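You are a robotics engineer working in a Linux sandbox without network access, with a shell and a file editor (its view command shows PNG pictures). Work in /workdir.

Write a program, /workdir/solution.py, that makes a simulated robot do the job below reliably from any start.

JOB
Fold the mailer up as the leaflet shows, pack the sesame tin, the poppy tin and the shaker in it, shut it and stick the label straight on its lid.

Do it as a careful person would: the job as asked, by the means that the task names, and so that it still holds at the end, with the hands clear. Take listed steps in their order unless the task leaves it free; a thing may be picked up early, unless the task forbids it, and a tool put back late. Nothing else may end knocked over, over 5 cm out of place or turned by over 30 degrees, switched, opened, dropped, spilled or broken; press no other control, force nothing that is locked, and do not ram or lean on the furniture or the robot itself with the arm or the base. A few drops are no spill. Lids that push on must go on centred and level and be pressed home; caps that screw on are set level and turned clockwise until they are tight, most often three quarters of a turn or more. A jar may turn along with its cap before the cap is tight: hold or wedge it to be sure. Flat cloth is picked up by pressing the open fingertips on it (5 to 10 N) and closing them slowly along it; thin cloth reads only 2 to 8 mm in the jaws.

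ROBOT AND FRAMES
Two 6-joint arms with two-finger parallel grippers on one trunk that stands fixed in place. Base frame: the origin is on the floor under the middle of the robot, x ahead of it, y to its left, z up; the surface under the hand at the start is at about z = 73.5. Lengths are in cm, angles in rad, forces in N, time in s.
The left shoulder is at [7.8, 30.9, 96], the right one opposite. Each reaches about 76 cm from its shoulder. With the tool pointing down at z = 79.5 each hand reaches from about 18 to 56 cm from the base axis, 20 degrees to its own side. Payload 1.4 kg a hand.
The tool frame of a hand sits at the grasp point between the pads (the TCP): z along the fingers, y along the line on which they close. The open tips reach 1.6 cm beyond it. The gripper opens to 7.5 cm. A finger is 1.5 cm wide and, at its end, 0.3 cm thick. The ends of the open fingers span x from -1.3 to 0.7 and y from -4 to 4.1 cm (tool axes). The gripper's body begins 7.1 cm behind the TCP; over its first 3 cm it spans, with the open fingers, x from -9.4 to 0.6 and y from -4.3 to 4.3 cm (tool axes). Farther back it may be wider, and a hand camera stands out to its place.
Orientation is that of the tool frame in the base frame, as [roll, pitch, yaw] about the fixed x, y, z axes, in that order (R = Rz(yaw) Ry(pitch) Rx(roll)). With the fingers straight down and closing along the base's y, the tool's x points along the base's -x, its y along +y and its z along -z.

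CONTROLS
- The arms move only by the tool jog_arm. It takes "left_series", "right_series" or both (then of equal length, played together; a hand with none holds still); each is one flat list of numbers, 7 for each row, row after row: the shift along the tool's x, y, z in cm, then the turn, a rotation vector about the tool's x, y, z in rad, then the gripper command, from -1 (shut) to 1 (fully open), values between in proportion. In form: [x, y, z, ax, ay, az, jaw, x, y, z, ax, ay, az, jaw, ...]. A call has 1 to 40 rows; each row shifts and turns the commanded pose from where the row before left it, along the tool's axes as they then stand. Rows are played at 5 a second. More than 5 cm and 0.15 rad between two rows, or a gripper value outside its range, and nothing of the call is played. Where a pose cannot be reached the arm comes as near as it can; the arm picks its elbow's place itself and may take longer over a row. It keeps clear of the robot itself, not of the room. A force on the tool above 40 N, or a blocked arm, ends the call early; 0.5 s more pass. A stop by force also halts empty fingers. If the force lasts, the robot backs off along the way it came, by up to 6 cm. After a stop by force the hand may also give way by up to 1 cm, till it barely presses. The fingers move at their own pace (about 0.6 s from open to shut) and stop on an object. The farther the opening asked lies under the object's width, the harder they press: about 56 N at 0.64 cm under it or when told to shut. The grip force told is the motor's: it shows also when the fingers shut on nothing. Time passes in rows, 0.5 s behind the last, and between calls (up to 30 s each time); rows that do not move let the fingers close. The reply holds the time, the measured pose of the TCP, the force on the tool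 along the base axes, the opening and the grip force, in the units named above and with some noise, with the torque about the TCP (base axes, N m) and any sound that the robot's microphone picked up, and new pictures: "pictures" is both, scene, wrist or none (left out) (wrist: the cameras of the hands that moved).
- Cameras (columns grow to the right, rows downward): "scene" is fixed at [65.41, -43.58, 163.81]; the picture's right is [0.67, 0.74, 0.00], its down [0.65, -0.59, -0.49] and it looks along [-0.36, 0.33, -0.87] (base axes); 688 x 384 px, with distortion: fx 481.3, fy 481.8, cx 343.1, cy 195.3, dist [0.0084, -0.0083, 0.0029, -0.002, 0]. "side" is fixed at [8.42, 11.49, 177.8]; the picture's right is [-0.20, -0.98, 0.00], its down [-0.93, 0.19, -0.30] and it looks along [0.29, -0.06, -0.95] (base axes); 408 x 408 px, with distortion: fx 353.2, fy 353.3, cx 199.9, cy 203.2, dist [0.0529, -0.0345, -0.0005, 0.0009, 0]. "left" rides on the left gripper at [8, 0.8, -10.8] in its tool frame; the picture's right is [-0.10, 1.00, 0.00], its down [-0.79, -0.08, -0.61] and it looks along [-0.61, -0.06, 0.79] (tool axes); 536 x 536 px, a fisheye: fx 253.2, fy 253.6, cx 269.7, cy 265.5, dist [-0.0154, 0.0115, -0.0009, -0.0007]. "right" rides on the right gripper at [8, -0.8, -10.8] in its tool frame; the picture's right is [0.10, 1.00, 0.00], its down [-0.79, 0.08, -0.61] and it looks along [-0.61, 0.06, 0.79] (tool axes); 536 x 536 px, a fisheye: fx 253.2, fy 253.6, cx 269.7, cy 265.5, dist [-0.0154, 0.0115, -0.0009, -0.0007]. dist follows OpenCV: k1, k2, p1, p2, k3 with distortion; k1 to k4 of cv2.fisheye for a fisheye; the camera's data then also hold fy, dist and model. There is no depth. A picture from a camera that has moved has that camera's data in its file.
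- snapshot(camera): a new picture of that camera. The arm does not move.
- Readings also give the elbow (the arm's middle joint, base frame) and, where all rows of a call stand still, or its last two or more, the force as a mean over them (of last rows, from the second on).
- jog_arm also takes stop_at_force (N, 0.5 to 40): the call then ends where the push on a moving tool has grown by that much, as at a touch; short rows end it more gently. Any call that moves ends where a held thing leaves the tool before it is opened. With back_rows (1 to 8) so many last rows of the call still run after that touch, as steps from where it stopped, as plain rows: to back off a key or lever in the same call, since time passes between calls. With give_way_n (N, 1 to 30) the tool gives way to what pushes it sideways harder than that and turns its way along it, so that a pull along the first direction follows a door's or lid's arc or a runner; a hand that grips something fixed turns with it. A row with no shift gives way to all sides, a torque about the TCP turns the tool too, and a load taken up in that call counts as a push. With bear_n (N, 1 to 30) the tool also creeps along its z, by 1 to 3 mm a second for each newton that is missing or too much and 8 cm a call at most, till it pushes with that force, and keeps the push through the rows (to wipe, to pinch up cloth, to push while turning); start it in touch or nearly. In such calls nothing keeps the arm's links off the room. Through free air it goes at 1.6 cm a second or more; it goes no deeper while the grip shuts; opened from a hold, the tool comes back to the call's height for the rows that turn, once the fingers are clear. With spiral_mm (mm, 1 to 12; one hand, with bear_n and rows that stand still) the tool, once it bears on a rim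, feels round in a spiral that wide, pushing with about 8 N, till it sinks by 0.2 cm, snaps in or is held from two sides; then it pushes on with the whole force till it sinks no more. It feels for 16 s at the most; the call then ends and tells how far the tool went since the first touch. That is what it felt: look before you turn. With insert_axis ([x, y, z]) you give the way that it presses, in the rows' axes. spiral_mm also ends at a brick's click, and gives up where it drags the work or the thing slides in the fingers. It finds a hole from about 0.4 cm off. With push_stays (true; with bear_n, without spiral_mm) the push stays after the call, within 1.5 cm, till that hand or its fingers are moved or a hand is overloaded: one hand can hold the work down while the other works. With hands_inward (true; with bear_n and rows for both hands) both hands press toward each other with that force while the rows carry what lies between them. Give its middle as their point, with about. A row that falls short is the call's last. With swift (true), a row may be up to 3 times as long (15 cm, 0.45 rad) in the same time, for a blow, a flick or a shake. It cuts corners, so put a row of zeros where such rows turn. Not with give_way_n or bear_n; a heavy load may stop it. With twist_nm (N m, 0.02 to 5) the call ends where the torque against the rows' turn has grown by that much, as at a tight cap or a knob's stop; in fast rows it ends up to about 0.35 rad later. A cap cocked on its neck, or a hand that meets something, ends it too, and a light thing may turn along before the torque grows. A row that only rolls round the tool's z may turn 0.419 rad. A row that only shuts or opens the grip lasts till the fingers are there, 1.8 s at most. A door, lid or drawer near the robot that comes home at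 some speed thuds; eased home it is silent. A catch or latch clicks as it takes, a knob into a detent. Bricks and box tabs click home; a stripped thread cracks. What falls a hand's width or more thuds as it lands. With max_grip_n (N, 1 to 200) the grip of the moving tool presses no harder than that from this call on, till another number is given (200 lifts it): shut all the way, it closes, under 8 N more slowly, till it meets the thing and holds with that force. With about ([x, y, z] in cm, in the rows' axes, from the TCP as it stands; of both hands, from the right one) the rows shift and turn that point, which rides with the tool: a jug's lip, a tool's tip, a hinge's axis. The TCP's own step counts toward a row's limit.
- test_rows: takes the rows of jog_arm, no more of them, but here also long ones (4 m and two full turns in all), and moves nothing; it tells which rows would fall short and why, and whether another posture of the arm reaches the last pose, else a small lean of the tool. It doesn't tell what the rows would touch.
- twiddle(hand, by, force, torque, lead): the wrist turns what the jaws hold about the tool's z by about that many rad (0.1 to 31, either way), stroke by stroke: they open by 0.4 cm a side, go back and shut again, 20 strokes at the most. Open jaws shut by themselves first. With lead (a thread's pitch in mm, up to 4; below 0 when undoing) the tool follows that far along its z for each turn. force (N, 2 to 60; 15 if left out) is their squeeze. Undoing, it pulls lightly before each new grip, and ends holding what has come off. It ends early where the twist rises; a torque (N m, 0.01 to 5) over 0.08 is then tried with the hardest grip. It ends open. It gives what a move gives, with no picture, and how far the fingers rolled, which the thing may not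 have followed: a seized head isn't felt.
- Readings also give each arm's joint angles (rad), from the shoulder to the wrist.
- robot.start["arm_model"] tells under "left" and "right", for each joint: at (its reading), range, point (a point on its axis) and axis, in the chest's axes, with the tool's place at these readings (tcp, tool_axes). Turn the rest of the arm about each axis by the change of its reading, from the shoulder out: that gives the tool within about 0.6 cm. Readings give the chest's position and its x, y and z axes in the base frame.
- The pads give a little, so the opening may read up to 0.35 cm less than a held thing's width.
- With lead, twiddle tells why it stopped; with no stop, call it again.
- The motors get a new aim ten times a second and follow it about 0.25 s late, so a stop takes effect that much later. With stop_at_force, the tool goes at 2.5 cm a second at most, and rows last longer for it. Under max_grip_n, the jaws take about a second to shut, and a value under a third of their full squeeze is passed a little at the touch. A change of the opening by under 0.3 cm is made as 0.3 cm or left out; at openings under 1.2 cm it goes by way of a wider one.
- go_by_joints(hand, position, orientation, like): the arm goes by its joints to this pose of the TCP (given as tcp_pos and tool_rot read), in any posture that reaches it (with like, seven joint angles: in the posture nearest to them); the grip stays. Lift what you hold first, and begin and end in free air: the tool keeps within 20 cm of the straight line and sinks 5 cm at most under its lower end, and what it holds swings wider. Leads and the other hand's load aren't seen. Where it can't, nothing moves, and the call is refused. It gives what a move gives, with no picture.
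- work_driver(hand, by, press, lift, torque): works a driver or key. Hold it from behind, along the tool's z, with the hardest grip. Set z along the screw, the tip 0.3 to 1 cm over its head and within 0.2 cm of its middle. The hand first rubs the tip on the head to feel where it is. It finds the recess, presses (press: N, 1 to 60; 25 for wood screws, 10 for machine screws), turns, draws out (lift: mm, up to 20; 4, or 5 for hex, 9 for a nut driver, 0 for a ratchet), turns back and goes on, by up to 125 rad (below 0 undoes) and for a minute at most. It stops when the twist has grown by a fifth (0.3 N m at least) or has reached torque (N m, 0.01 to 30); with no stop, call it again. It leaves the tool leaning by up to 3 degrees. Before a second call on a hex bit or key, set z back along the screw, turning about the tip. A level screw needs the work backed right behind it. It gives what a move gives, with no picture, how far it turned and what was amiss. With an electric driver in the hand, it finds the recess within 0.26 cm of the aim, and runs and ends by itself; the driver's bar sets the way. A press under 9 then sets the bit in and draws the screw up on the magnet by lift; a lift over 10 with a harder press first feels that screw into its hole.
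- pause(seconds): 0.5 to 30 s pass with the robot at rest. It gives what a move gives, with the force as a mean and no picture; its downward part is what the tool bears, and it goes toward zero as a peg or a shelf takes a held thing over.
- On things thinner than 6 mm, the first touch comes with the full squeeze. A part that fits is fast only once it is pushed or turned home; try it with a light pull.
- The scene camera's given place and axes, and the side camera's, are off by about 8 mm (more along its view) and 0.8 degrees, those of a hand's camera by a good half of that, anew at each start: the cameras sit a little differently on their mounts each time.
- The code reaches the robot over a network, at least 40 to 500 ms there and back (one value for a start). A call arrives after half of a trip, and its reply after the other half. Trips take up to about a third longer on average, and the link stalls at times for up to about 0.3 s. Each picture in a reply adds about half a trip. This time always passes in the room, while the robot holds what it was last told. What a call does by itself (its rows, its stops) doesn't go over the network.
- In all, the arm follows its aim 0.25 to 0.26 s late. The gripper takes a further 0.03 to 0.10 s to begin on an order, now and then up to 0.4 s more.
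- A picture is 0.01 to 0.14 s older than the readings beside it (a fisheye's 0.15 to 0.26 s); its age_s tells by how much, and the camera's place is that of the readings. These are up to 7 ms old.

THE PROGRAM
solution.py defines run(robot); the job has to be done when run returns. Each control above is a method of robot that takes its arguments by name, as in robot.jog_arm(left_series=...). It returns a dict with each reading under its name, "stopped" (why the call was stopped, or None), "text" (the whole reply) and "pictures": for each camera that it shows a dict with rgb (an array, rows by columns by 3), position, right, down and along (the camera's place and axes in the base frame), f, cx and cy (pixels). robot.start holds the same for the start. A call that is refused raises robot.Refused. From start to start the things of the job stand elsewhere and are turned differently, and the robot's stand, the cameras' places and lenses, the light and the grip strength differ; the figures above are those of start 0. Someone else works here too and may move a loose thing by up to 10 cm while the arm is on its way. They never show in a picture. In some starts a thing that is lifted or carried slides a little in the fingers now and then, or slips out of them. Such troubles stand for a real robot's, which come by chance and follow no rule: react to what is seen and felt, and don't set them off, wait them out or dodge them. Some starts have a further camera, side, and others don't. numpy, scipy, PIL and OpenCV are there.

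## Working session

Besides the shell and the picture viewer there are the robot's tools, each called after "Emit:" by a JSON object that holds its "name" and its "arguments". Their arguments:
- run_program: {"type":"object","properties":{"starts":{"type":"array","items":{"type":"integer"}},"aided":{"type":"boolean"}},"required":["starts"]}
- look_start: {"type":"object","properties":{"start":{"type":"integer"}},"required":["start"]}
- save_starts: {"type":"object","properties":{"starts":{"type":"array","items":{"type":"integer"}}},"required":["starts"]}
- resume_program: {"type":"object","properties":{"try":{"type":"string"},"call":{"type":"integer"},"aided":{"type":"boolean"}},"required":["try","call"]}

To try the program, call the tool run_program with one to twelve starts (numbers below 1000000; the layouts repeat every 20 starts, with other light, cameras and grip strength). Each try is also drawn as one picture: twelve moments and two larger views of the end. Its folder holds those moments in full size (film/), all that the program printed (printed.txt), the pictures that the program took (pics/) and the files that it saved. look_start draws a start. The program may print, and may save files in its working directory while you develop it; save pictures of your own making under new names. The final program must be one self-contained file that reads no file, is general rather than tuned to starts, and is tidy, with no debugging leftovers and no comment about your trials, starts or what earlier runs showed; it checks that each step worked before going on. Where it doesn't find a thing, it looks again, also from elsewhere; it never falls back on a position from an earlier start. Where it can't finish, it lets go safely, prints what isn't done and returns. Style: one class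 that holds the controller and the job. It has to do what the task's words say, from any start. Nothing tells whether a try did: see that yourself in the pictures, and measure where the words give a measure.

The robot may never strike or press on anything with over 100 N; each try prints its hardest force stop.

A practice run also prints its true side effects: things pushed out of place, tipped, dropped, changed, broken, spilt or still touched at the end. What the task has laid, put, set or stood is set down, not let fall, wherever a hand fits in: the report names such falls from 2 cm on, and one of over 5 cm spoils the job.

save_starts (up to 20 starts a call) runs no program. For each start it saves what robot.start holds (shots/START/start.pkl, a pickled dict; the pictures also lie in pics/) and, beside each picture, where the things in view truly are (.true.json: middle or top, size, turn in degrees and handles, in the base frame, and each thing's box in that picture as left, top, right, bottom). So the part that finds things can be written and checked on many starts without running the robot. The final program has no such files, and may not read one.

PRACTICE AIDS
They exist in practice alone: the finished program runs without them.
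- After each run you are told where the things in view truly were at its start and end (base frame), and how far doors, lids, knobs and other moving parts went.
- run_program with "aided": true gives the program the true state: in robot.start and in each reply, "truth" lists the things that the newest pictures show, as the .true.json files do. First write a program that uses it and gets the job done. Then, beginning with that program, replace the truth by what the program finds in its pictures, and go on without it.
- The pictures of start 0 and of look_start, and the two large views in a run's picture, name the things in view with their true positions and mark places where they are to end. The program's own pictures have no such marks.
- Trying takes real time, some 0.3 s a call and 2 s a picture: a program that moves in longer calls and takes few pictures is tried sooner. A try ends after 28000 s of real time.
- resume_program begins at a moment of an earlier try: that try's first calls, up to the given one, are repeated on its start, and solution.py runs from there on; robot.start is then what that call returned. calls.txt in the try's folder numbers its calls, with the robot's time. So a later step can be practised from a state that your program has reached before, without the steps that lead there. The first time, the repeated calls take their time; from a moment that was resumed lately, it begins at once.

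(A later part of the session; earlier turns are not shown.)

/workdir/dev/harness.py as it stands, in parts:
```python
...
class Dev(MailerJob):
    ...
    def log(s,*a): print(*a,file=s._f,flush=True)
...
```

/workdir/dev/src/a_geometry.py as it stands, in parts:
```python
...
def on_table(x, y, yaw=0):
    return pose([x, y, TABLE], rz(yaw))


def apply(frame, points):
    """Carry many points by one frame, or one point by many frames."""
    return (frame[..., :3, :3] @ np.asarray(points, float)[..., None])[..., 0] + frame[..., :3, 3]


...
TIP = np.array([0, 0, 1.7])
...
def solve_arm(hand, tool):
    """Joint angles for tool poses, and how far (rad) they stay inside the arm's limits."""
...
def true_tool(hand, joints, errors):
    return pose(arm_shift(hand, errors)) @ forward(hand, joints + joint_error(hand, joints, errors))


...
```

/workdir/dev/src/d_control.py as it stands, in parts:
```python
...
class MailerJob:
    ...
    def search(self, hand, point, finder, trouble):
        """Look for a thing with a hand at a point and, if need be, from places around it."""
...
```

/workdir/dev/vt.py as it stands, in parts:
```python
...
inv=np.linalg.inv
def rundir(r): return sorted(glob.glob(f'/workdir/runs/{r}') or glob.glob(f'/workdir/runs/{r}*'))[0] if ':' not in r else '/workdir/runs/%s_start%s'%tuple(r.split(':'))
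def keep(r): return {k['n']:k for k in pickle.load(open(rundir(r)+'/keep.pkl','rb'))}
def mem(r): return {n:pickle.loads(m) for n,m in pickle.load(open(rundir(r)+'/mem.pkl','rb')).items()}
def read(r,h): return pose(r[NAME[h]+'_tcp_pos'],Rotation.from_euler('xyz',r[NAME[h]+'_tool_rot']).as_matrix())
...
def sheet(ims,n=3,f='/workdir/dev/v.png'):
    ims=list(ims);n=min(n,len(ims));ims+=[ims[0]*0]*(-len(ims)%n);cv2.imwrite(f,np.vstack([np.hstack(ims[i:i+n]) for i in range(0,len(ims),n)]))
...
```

```bash
cd /workdir/dev; cp -r src src_068; N=16 ./sh.py 068:70 15-15 | sed 's/ [ps][a-z]*=([^)]*)//g' | cut -c1-200;  N=14 ./sh.py 068:70 14-14 | sed 's/ [ps][a-z]*=([^)]*)//g;s/the force on the tool passed its limit at 40 N (the readings are from after the//' | cut -c1-200; N=12 ./sh.py 068:43 14-14 | sed 's/ [ps][a-z]*=([^)]*)//g' | cut -c1-200; N=19 ./sh.py 068:63 10-10 | sed 's/ [ps][a-z]*=([^)]*)//g;s/the force on the tool passed its limit at 40 N (the readings are from after the//' | cut -c1-170
```

```text
#### 068_start70
== 15 stick the label on call 143 t 668 1479 | P[44 6 30] | P[44 6 30] | P[44 6 30] | P[44 6 30] | P[44 6 30] | P[44 6 30] | P[44 6 30]
144 act M=(44.6,5.8,27,0)
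145 act | S492 1.0 [-.1 .1 -.1] | P[44.5 5.9 26.9]
146 search | SEE label [35.5 -40.8 -14.7] (35.4, -40.6, 81.0, -15.0, 0)
147 take_label label=(37.6,-41.5,88.7,-2,61)
148 take_label label=(37.7,-41.4,88.7,-4,54)
149 confirm label=(50.6,-5.1,76.2,29,64) | S406 .99 [-.1 -.3 .2]
150 act le[.1 0 .5]w0.0 re[-.5 0 -.4]w0.0 label=(50.6,-5.1,76.2,28,64)
151 act le[0 -.2 .6]w0.0 rw1.5 M=(44.8,5.6,27,0) label=(50.6,-5.2,76.3,27,66)
152 act rw1.5 label=(50.7,-5.2,76.3,27,67)
153 act rw1.5 M=(44.9,5.4,27,0) label=(50.7,-5.3,76.3,27,69)
154 act rw1.5 label=(50.7,-5.3,76.3,27,70)
155 act | S445 .97 [0 .2 .1] | SEE label None None (50.7, -5.3, 76.3, 27.0, 70) | P[45 5.5 27.1] | P[45 5.5 27.1] | P[45 5.5 27.1] | P[45 5.5 27.1] | P[45 5.5 27.1] | P[45 5.5 27.1] | P[45 5.5 27.1]
156 search
157 search
158 search
#### 068_start70
== 14 shut the lid call 131 t 624 1399 | P[41 6 0]
132 act M=(41.6,5.8,0,0)
133 act | S465 .99 [.1 0 .2] TF=52~1/63? | P[41.7 5.8 .2]
134 confirm L=35 TF=53 | S317 .96 [-.1 -.3 .2]
135 tuck_flap re[.5 -.3 -.1]w4.3 L=45 M=(42,5.8,1,0) TF=80
136 tuck_flap re[.7 -.4 -.3]w4.3 TF=94
137 tuck_flap re[.8 -.4 0]w4.0 TF=109
138 tuck_flap re[.1 -.5 -.4]w3.8 L=48 M=(42,5.8,2,0) TF=116
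139 tuck_flap re[.7 -.3 1.1]w3.9 L=68 M=(42.3,5.9,1,0)
140 shut re[1.3 -.1 .7]w5.5 L=66 RIW=96 TF=104
141 act !! stopped in row 11 (right hand): the force on the tool passed its limit at 40 N (the readings are from after th [.1, -.2, .0] [-1.4, .0, -.1] le[-1.8 -14.1 -7.6]w0.0 re[3.6 19.6 -11.6] L=91 
FAIL shut the lid stopped in row 11 (right hand):  stop); the commanded pose is now the measured one
142 let_go re[-.8 -.4 -.3] M=(41.3,5.5,2,0)
143 act re[-.7 -.3 -.3] | S508 .98 [-.1 0 -.2] L=90~1/91? TF=85~1/88?
#### 068_start43
== 14 shut the lid call 134 t 646 1415 | P[40 6 0]
135 act M=(41,5.8,4,0)
136 act | S446 .98 [.1 .4 0] | P[41.1 6.2 4]
137 confirm L=36 TF=32 | S300 .86 [.1 .2 -.2]
138 tuck_flap le[1.1 0 .1]w0.0 L=59 M=(42.4,6,5,0) TF=42
139 tuck_flap le[1 .1 .1]w0.0 L=64 M=(42.3,6,6,0) TF=48
140 tuck_flap le[1.1 .2 0]w0.0 re[-1.3 -.7 -.9]w4.0 L=69 TF=56
141 tuck_flap le[1.3 .2 0]w0.0 re[-2.2 -1.5 -2.2]w3.8 L=78 M=(42.6,5.6,10,0) TF=61
142 tuck_flap re[-.8 -1.4 .7]w3.8 L=85 M=(43,5.9,10,0) TF=66
143 shut le[1.4 .2 .2]w0.0 re[-.1 -.6 -.6]w5.5 M=(42.7,5.9,9,0) TF=40
144 act L=53 M=(40.6,5.6,8,0)
145 act | S405 .95 [-.1 .4 -.6] L=52~0/53? TF=52~3/40? | P[40.5 6 7.4]
#### 068_start63
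== 10 roll the right side wall call 107 t 490 1011 | P[42 .8 -2.2]
108 confirm | S565 .9 [-.3 .3 -.2]
109 confirm lw0.9 M=(42.3,.7,-2,0) | S496 .84 [-.3 .4 -.6]
110 roll_side_wall RFE=96 RIW=10 ROW=90 RWT=94
111 roll_side_wall re[.6 .2 .5]w0.9 M=(42.4,.9,-1,0) RFE=90 RIW=104 RWT=76
112 roll_side_wall re[.3 .5 .7]w0.9
113 roll_side_wall !! heard: click, click stopped in row 2 (right hand):  [.6, .0, 2.8] M=(42.7,.9,-1,1) RIW=98 RWT=81
FAIL roll the right side wall stopped in row 2 (right hand):  stop); the commanded pose is now the measured one
114 let_go re[-.8 -.3 -.3]w4.1 M=(42.7,1.1,-2,0)
115 act | S598 .93 [.1 .4 .5] BW=86~1/90? FW=86~2/88? ROW=88~1/90 RWT=43~8/81 RIW=24~8/98 | P[42.8 1.5 -1.5]
116 confirm re[-.3 0 -.5] | S564 .91 [.1 .4 .3]
117 confirm lw0.9 re[-.3 0 -.5] BW=89 | S511 .91 [.2 .4 .4]
118 roll_side_wall re[-1.1 -.1 -.4]w1.6 M=(42.7,1.3,-2,0)
119 roll_side_wall re[-.8 .1 -.4]w0.8 M=(42.8,1.5,-1,0)
120 roll_side_wall re[-1.3 .5 -.3]w0.9
121 roll_side_wall re[-.6 .1 -.2]w0.8
122 roll_side_wall re[-1.2 .6 -.4]w0.9
123 roll_side_wall re[-.5 .1 -.3]w0.8
124 roll_side_wall re[-1.2 .7 -.5]w0.9
```

```bash
cd /workdir/dev; cat > t22.py <<'E'
import glob,re
R=[]
for d in sorted(glob.glob('../runs/06[78]_start*')):
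    st={};on=False;o=[];lab=[]
    for l in open(d+'/log.txt'):
        if l.startswith('== 14'): on=True
        if l[0].isdigit():
            for k,v in re.findall(r' ([A-Z]+)=(-?\d+)',l): st[k]=int(v)
            t=l.split()[1]
            if on and t in('confirm','tuck_flap','shut') and len(o)<7: o.append(f"{st.get('L')}/{st.get('TF')}")
            m=re.search(r'label=\(([^)]*)\)',l)
            if m and len(lab)<3 and (not lab or on):
                v=eval(m[1]);lab.append(v)
    if o: R.append((int(d.split('start')[1])%20,d[8:].replace('_start',':'),*o,*(['| dz %.1f dyaw %d tilt %d'%(lab[1][2]-81,lab[1][3]-lab[0][3],lab[1][4])] if len(lab)>1 else [])))
for r in sorted(R): print(*r)
E
python3 t22.py; N=12 ./sh.py 068:43 13-13 | sed 's/ [ps][a-z]*=([^)]*)//g' | tail -6| cut -c1-170; S=400 C=3 python3 -W ignore vt.py 068:70 146r 148r 149r
```

```text
0 068:60 34/63 47/77 49/91 49/106 49/116 71/116 69/103 | dz 4.8 dyaw 0 tilt 51
1 068:61 34/63 47/79 47/92 47/108 49/116 78/116 74/101 | dz 4.9 dyaw 1 tilt 51
2 068:62 36/63 45/79 47/93 47/108 49/116 76/116 70/103 | dz 5.1 dyaw 1 tilt 51
3 068:43 36/32 59/42 64/48 69/56 78/61 85/66 85/40
4 067:44 34/63 44/78 46/91 44/106 46/116 68/116 66/104 | dz 5.0 dyaw 0 tilt 50
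5 068:65 34/63 46/79 48/92 48/106 50/116 74/116 70/103 | dz 4.9 dyaw 42 tilt 51
6 067:66 34/63 47/79 49/93 46/111 49/116 77/116 68/103 | dz 4.8 dyaw -1 tilt 50
7 067:47 35/63 44/80 44/92 44/108 44/116 66/116 64/103 | dz 4.8 dyaw 25 tilt 51
9 067:69 34/63 46/76 46/89 46/107 46/116 67/116 67/103 | dz 5.0 dyaw 27 tilt 50
10 068:70 35/53 45/80 45/94 45/109 48/116 68/116 66/104 | dz 7.7 dyaw -2 tilt 54
11 068:71 34/63 48/79 51/92 48/110 50/116 78/116 74/102 | dz 4.8 dyaw 64 tilt 51
13 068:73 34/63 45/80 45/94 45/109 51/116 70/116 70/103 | dz 4.8 dyaw 44 tilt 51
14 067:54 35/63 44/80 44/96 44/113 48/116 65/116 65/104 | dz 5.5 dyaw 61 tilt 50
15 068:35 33/52 46/73 46/86 44/103 44/116 68/116 64/104 | dz 4.7 dyaw 17 tilt 50
16 067:56 34/54 46/80 46/92 46/109 48/116 72/116 68/103 | dz 4.7 dyaw 38 tilt 50
17 067:57 36/62 46/76 46/90 48/108 51/116 71/116 66/103 | dz 5.1 dyaw 1 tilt 51
18 068:78 35/54 46/81 48/93 48/110 48/116 67/116 67/103 | dz 5.1 dyaw 63 tilt 50
19 068:79 33/57 44/84 46/95 44/112 47/116 70/116 66/104 | dz 5.2 dyaw 16 tilt 50
126 confirm rw0.2 | S285 .72 [0 .3 -.3]
127 sweep_wing le[.4 1.3 -.2]w0.5 LLW=172
128 confirm le[.2 1.1 -.3]w0.5 re[-.5 0 -.2]w0.0 M=(42.3,5.8,2,0) | S325 .9 [0 -.1 -1.2] L=2~0/1
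129 sweep_wing re[.7 -1.4 -.2]w0.4 M=(42.8,5.5,5,0) RLW=172
130 crease_flap rw0.2 M=(42.7,5.6,4,0) RLW=101 TF=-2
131 act le[.2 1 -.5]w0.4 re[.5 -.1 1.7]w4.6 L=3 M=(43.1,5.5,6,0) TF=59
```

View /workdir/dev/v.png

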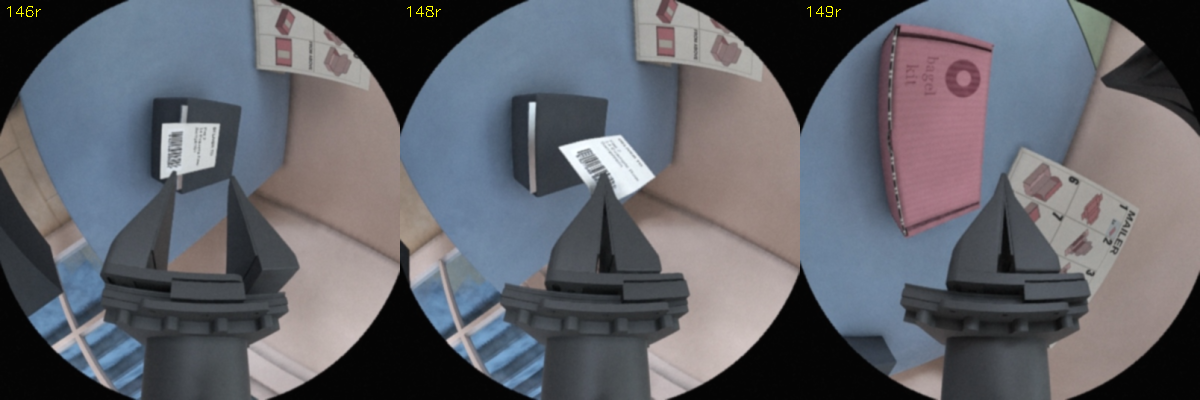

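```bash
cd /workdir/dev; cat > t22.py <<'E'
from vt import *
for d in sorted(glob.glob('../runs/06[578]_start*')):
    r=d[8:11]+':'+d.split('start')[1];L=[l for l in open(d+'/log.txt') if l[0].isdigit() and l.split()[1]=='take_label']
    if not L: continue
    K=keep(r);n=int(L[-1].split()[0]);k=K[n];l0=[q for q in K.values() if q['n']<n][-1]['tr']['label'];o=[]
    M=mem(r);err=M[max(M)]['errors'][-1]
    for k in (K[n],K[n+1]):
        T=true_tool(-1,solve_arm(-1,read(k['reply'],-1))[0],err);l=k['tr']['label']
        o+=[apply(inv(T),np.array(l[:3]))-TIP,'w%.2f f%.0f'%(k['reply']['right_width'],k['reply']['right_grasp_force']),'tilt',l[4]]
        if k is K[n]: o+=['dyaw',l[3]-l0[3],'z',(on_table(0,0,l0[3])[:3,:3].T@T[:3,2])]
    print(r,*o)
E
python3 -W ignore t22.py | sed 's/  */ /g;s/\[ /[/g;s/0\././g'; grep -E '^14[789] ' ../runs/068_start70/log.txt | cut -c1-250; python3 - <<'E'
import pickle
K={k['n']:k for k in pickle.load(open('/workdir/runs/068_start70/keep.pkl','rb'))}
print([l for l in K[149]['reply']['text'].split('\n') if not l.startswith(('left_','right_','chest'))])
E
```

```text
065:21 [.2 -.28 2.96] w.03 f54 tilt 50 dyaw .0 z [.71 .01 -.71] [.31 -.48 3.22] w.03 f54 tilt 51
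065:32 [-.31 .53 3.03] w.02 f56 tilt 50 dyaw .0 z [.71 . -.71] [-.31 .45 3.43] w.02 f56 tilt 50
065:38 [.07 .53 2.72] w.03 f52 tilt 50 dyaw -1.0 z [.71 .01 -.7 ] [.13 .44 2.83] w.03 f52 tilt 50
065:39 [-.23 -.29 3.13] w.02 f58 tilt 50 dyaw -1.0 z [.7 -. -.71] [-.15 -.32 3.23] w.02 f57 tilt 50
065:40 [-.86 -.48 3.16] w.02 f55 tilt 49 dyaw -1.0 z [.71 .17 -.68] [-.99 -.46 3.47] w.03 f56 tilt 51
065:45 [-.57 .31 2.91] w.03 f57 tilt 50 dyaw .0 z [.71 -.01 -.71] [-.51 .59 3.21] w.03 f57 tilt 51
065:51 [-.24 .59 2.63] w.03 f55 tilt 50 dyaw .0 z [.71 -. -.7 ] [-.13 .41 3.17] w.03 f55 tilt 51
065:53 [-1.26 .51 2.95] w.03 f54 tilt 51 dyaw 1.0 z [.67 -.35 -.66] [-1.02 .39 3.33] w.03 f54 tilt 51
067:44 [-.18 -.37 2.92] w.02 f58 tilt 49 dyaw .0 z [.71 -. -.7 ] [.06 -.43 3.27] w.02 f58 tilt 50
067:47 [-.37 .58 2.85] w.02 f60 tilt 50 dyaw -1.0 z [.71 -.01 -.7 ] [-.54 .81 3.2 ] w.02 f59 tilt 51
067:54 [-.16 .57 2.46] w.02 f56 tilt 50 dyaw .0 z [.71 -. -.7 ] [.12 .35 2.88] w.03 f56 tilt 50
067:56 [-.07 .53 3.17] w.02 f59 tilt 49 dyaw .0 z [.71 -. -.7 ] [.05 .71 3.47] w.02 f60 tilt 50
067:57 [-.05 .33 2.72] w.02 f54 tilt 50 dyaw 1.0 z [.71 .01 -.71] [-.16 .46 2.97] w.02 f54 tilt 51
067:66 [-1.4 -.4 3.1] w.03 f58 tilt 49 dyaw .0 z [.67 .34 -.66] [-1.36 -.44 3.29] w.03 f58 tilt 50
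067:69 [.32 -.71 3.06] w.03 f52 tilt 49 dyaw .0 z [.71 .01 -.7 ] [.29 -.49 3.3 ] w.03 f52 tilt 50
068:35 [-.46 .28 3.36] w.00 f55 tilt 49 dyaw 1.0 z [.71 .03 -.7 ] [-.44 .36 3.85] w.00 f55 tilt 50
068:60 [-.2 -.5 2.78] w.04 f56 tilt 49 dyaw -1.0 z [.7 .17 -.69] [-.31 -.56 3.1 ] w.04 f56 tilt 51
068:61 [-.05 -.32 2.59] w.03 f51 tilt 50 dyaw .0 z [.71 . -.71] [.07 -.4 2.91] w.03 f52 tilt 51
068:62 [-.23 -.48 2.73] w.03 f53 tilt 49 dyaw .0 z [.71 . -.7 ] [-.03 -.39 2.88] w.03 f53 tilt 51
068:65 [-.27 .38 2.67] w.04 f56 tilt 50 dyaw .0 z [.71 . -.71] [-.05 .62 2.86] w.04 f57 tilt 51
068:70 [-.4 .85 3.01] w.00 f46 tilt 54 dyaw 11.0 z [.7 .17 -.7 ] [-11.67 -8.08 7.1 ] w.00 f40 tilt 64
068:71 [-.1 .69 2.62] w.03 f55 tilt 50 dyaw 1.0 z [.71 . -.71] [.05 .64 3.09] w.03 f55 tilt 51
068:73 [-1.36 .53 2.61] w.03 f54 tilt 51 dyaw 1.0 z [.66 -.35 -.67] [-1.28 .46 2.96] w.03 f54 tilt 51
068:78 [.01 .5 2.86] w.03 f51 tilt 50 dyaw 1.0 z [.7 . -.71] [.01 .3 3. ] w.03 f49 tilt 50
068:79 [-.3 .38 2.41] w.02 f57 tilt 50 dyaw .0 z [.71 -.01 -.71] [-.25 .43 2.57] w.02 f57 tilt 50
147 take_label l [-11.7  66.    6.5] e [-0.  0.  0.] w 7.0 r [-0.5 -0.1  9.2] e [-0.  -0.1  0.2] w 0.0 label=(37.6,-41.5,88.7,-2,61)
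148 take_label l [-11.7  66.    6.5] e [-0.  0.  0.] w 7.0 r [-0.5 -0.1  9.2] e [-0.  -0.1  0.2] w 0.0 label=(37.7,-41.4,88.7,-4,54)
149 confirm l [ 9.   6.9 18. ] e [ 0.  -0.1 -0. ] w 0.0 r [-0.1 -2.3 14.8] e [-0.3  0.  -0.1] w 0.0 label=(50.6,-5.1,76.2,29,64)
['time: 709.3', "left joints allow a turn about the tool's z of: [0.698, -3.491]", "right joints allow a turn about the tool's z of: [0.349, -3.665]", 'stops so far: 1, the hardest at 40 N']
```

```bash
cd /workdir/dev; cat > t22.py <<'E'
from vt import *
for r in '068:70 067:70 068:35 068:78 068:61 068:60 067:47 068:43'.split():
    K=keep(r);A=[(k['n'],k['reply']['right_width'],k['reply']['right_grasp_force']) for k in K.values() if k['reply']['right_width']<.3]
    print(r,*['%d:%.2f/%.0f'%a for a in A[:2]+A[-9:]])
E
python3 -W ignore t22.py | sed 's/0\././g'; cat > t24.py <<'E'
from vt import *
ims=[]
for r in '068:70 068:35 068:60 065:40 068:78 068:79'.split():
    d=rundir(r);L=[l for l in open(d+'/log.txt') if l[0].isdigit() and l.split()[1]=='take_label'];n=int(L[-1].split()[0]);k=keep(r)[n]
    im=cv2.imdecode(k['reply']['pictures']['right']['rgb'],1)[...,::-1][150:330,180:360];im=cv2.resize(im,(360,360),interpolation=cv2.INTER_CUBIC);cv2.putText(im,r,(4,16),0,.5,(0,255,255),1);ims.append(im)
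sheet(ims)
E
python3 -W ignore t24.py
```

```text
068:70 30:.00/43 33:.00/43 52:.00/44 55:.24/59 56:.24/58 64:.22/59 81:.19/59 123:.22/59 125:.00/45 148:.00/46 149:.00/40
067:70 30:.00/43 33:.00/43 57:.27/58 65:.22/59 82:.19/59 95:.19/59 107:.19/60 125:.19/59 126:.19/59 127:.19/59 137:.19/59
068:35 33:.00/43 48:.00/39 61:.00/43 64:.26/54 65:.26/54 73:.22/56 90:.19/56 135:.24/56 137:.00/44 157:.00/55 158:.00/55
068:78 30:.00/40 33:.00/37 54:.00/40 57:.26/52 58:.26/52 66:.22/52 83:.21/52 126:.23/52 128:.00/40 150:.03/51 151:.03/49
068:61 30:.00/42 40:.00/42 51:.00/41 54:.21/54 55:.21/54 63:.22/54 80:.21/54 129:.22/54 131:.00/42 151:.03/51 152:.03/52
068:60 30:.00/43 33:.00/43 54:.00/42 57:.24/56 58:.24/56 66:.24/56 80:.20/56 125:.24/56 127:.00/43 147:.04/56 148:.04/56
067:47 33:.00/41 36:.00/45 48:.00/45 59:.00/41 62:.25/59 70:.23/59 84:.21/59 129:.21/59 131:.00/45 164:.02/60 165:.02/59
068:43 30:.00/45 40:.00/45 30:.00/45 40:.00/45 51:.00/41 54:.21/59 55:.21/60 63:.21/60 77:.21/59 126:.21/59 128:.00/42
```

View /workdir/dev/v.png

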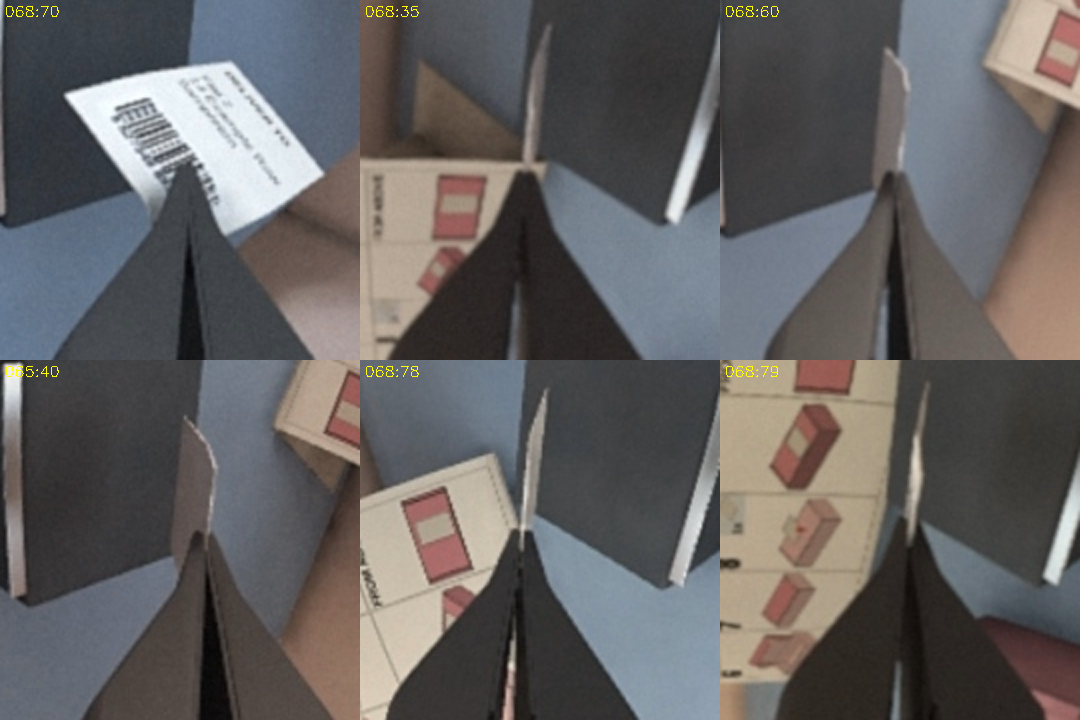

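```bash
cd /workdir/dev; for s in 43 70 35 60; do ./sh.py 068:$s 13-13 | sed 's/ [ps][a-z]*=([^)]*)//g' | tail -4| cut -c1-190; echo; done; S=400 C=3 python3 -W ignore vt.py 068:43 134R 136R 137R
```

```text
131 act le[.2 1 -.5]w0.4 re[.5 -.1 1.7]w4.6 L=3 M=(43.1,5.5,6,0) TF=59
132 act lw0.4 BW=91 L=51 M=(42.9,4.6,5,0) TF=40
133 act LLW=104 M=(42.9,4.4,5,0)
134 act | S441 .98 [0 .4 -.3] L=37~0/51? TF=38~1/40?

128 act le[.4 .7 0]w0.4 L=2 M=(41.7,3.6,0,1) TF=63
129 act le[.2 .2 .5]w0.4 L=50 M=(42.3,3,2,0)
130 act LLW=104 M=(42.4,2.7,3,0)
131 act | S479 .99 [0 -.1 -.5] L=36~0/50? TF=60~1/63?

140 act le[0 1 -1.2]w0.4 M=(41.8,5.9,1,0) TF=52
141 act le[.8 .6 0]w0.4 BW=91 L=51 M=(41.8,5.4,2,0)
142 act LLW=104 M=(41.7,5.1,2,0)
143 act | S361 .97 [.1 -.1 .1] L=36~0/51? TF=51~1/52?

130 act le[.2 .5 0]w0.5 L=2 TF=63
131 act le[0 -.1 .5]w0.4 L=52 M=(42,6.3,3,0)
132 act LLW=104 M=(42.2,6,3,0)
133 act | S405 .97 [-.1 0 .1] L=35~0/52? TF=62~2/63?
```

```bash
cd /workdir/dev; for s in 71 63 43; do ./sh.py 068:$s 5-5 | sed 's/ [ps][a-z]*=([^)]*)//g;s/ [LR]FE=[-0-9]*//g' | grep -B2 -A0 -E 'crease_front|FAIL' | head -$([ $s = 43 ] && echo 5 || echo 12) | cut -c1-150; echo; done
```

```text
64 confirm re[0 .5 .3]w0.2 FW=82 M=(34.4,6.6,-11,3) | S266 .67 [.3 .1 .2]
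65 confirm re[-.7 -.1 -.7]w0.2 FW=139 M=(35.4,6.2,-10,0) | S330 .83 [.1 .1 -.1]
66 crease_front le[1.2 -.1 0]w0.0 re[.5 -.1 -.5]w0.2 M=(36.4,5.8,-12,0)
67 crease_front le[1 1.4 -1.5]w0.0 FW=85 M=(40.1,4.6,-29,0)
68 crease_front le[-.5 1.7 -1.7]w0.0
69 crease_front FW=81
FAIL crease the front wall the front wall wasn't pressed down
--
73 confirm rw0.2 M=(40.2,4.6,-29,3) | S273 .7 [.6 -.3 .2]
74 confirm re[-.6 -.3 -.8]w0.2 FW=138 M=(41.4,3.4,-29,0) | S325 .87 [.1 .2 .4]
75 crease_front le[1.4 .2 -.2]w0.0 re[.6 -.1 -.6]w0.2 M=(42.3,2.8,-31,1)
76 crease_front le[1.9 0 -.2]w0.0 FW=144 M=(42.8,2.4,-31,0)

58 confirm rw0.2 FW=81 M=(36,2.8,-7,4) | S280 .68 [.5 .3 .9]
59 confirm re[-.3 -.4 -1.3]w0.2 BW=39 FW=138 M=(38.3,2.2,-5,0) | S307 .91 [.1 .4 -.3]
60 crease_front le[.9 -.1 -.1]w0.0 re[.6 -.3 -1]w0.2 M=(39.2,1.9,-6,0)
61 crease_front le[.2 1.6 -2.4]w0.0 FW=99 M=(42.7,1.2,-17,0)
62 crease_front le[.4 1.5 -1.7]w0.0 FW=106
63 crease_front FW=80
FAIL crease the front wall the front wall wasn't pressed down
--
69 confirm FW=80 | S302 .67 [.1 .3 -.6]
70 confirm | S276 .73 [.1 .3 -.6]
FAIL crease the front wall the front wall was missed
--

54 confirm rw0.2 FW=83 M=(35.4,3,-3,3) | S291 .7 [.5 .4 .2]
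55 confirm re[-.6 -.4 -1.1]w0.2 BW=36 FW=138 M=(37.2,2.6,-1,0) | S256 .72 [.2 .5 -.4]
56 crease_front le[1 -.1 -.1]w0.0 re[.4 -.3 -.9]w0.2 M=(38.1,2.4,-3,0)
57 crease_front le[2.2 -.4 0]w0.0 BW=39 FW=143 M=(39.8,2.1,-1,0)
58 crease_front le[2 -.4 .4]w0.0 FW=151
```

```bash
cd /workdir/dev; wc -l src/*.py
```

```text
  277 src/a_geometry.py
  146 src/b_vision.py
  153 src/c_finders.py
  496 src/d_control.py
  918 src/e_job.py
 1990 total
```

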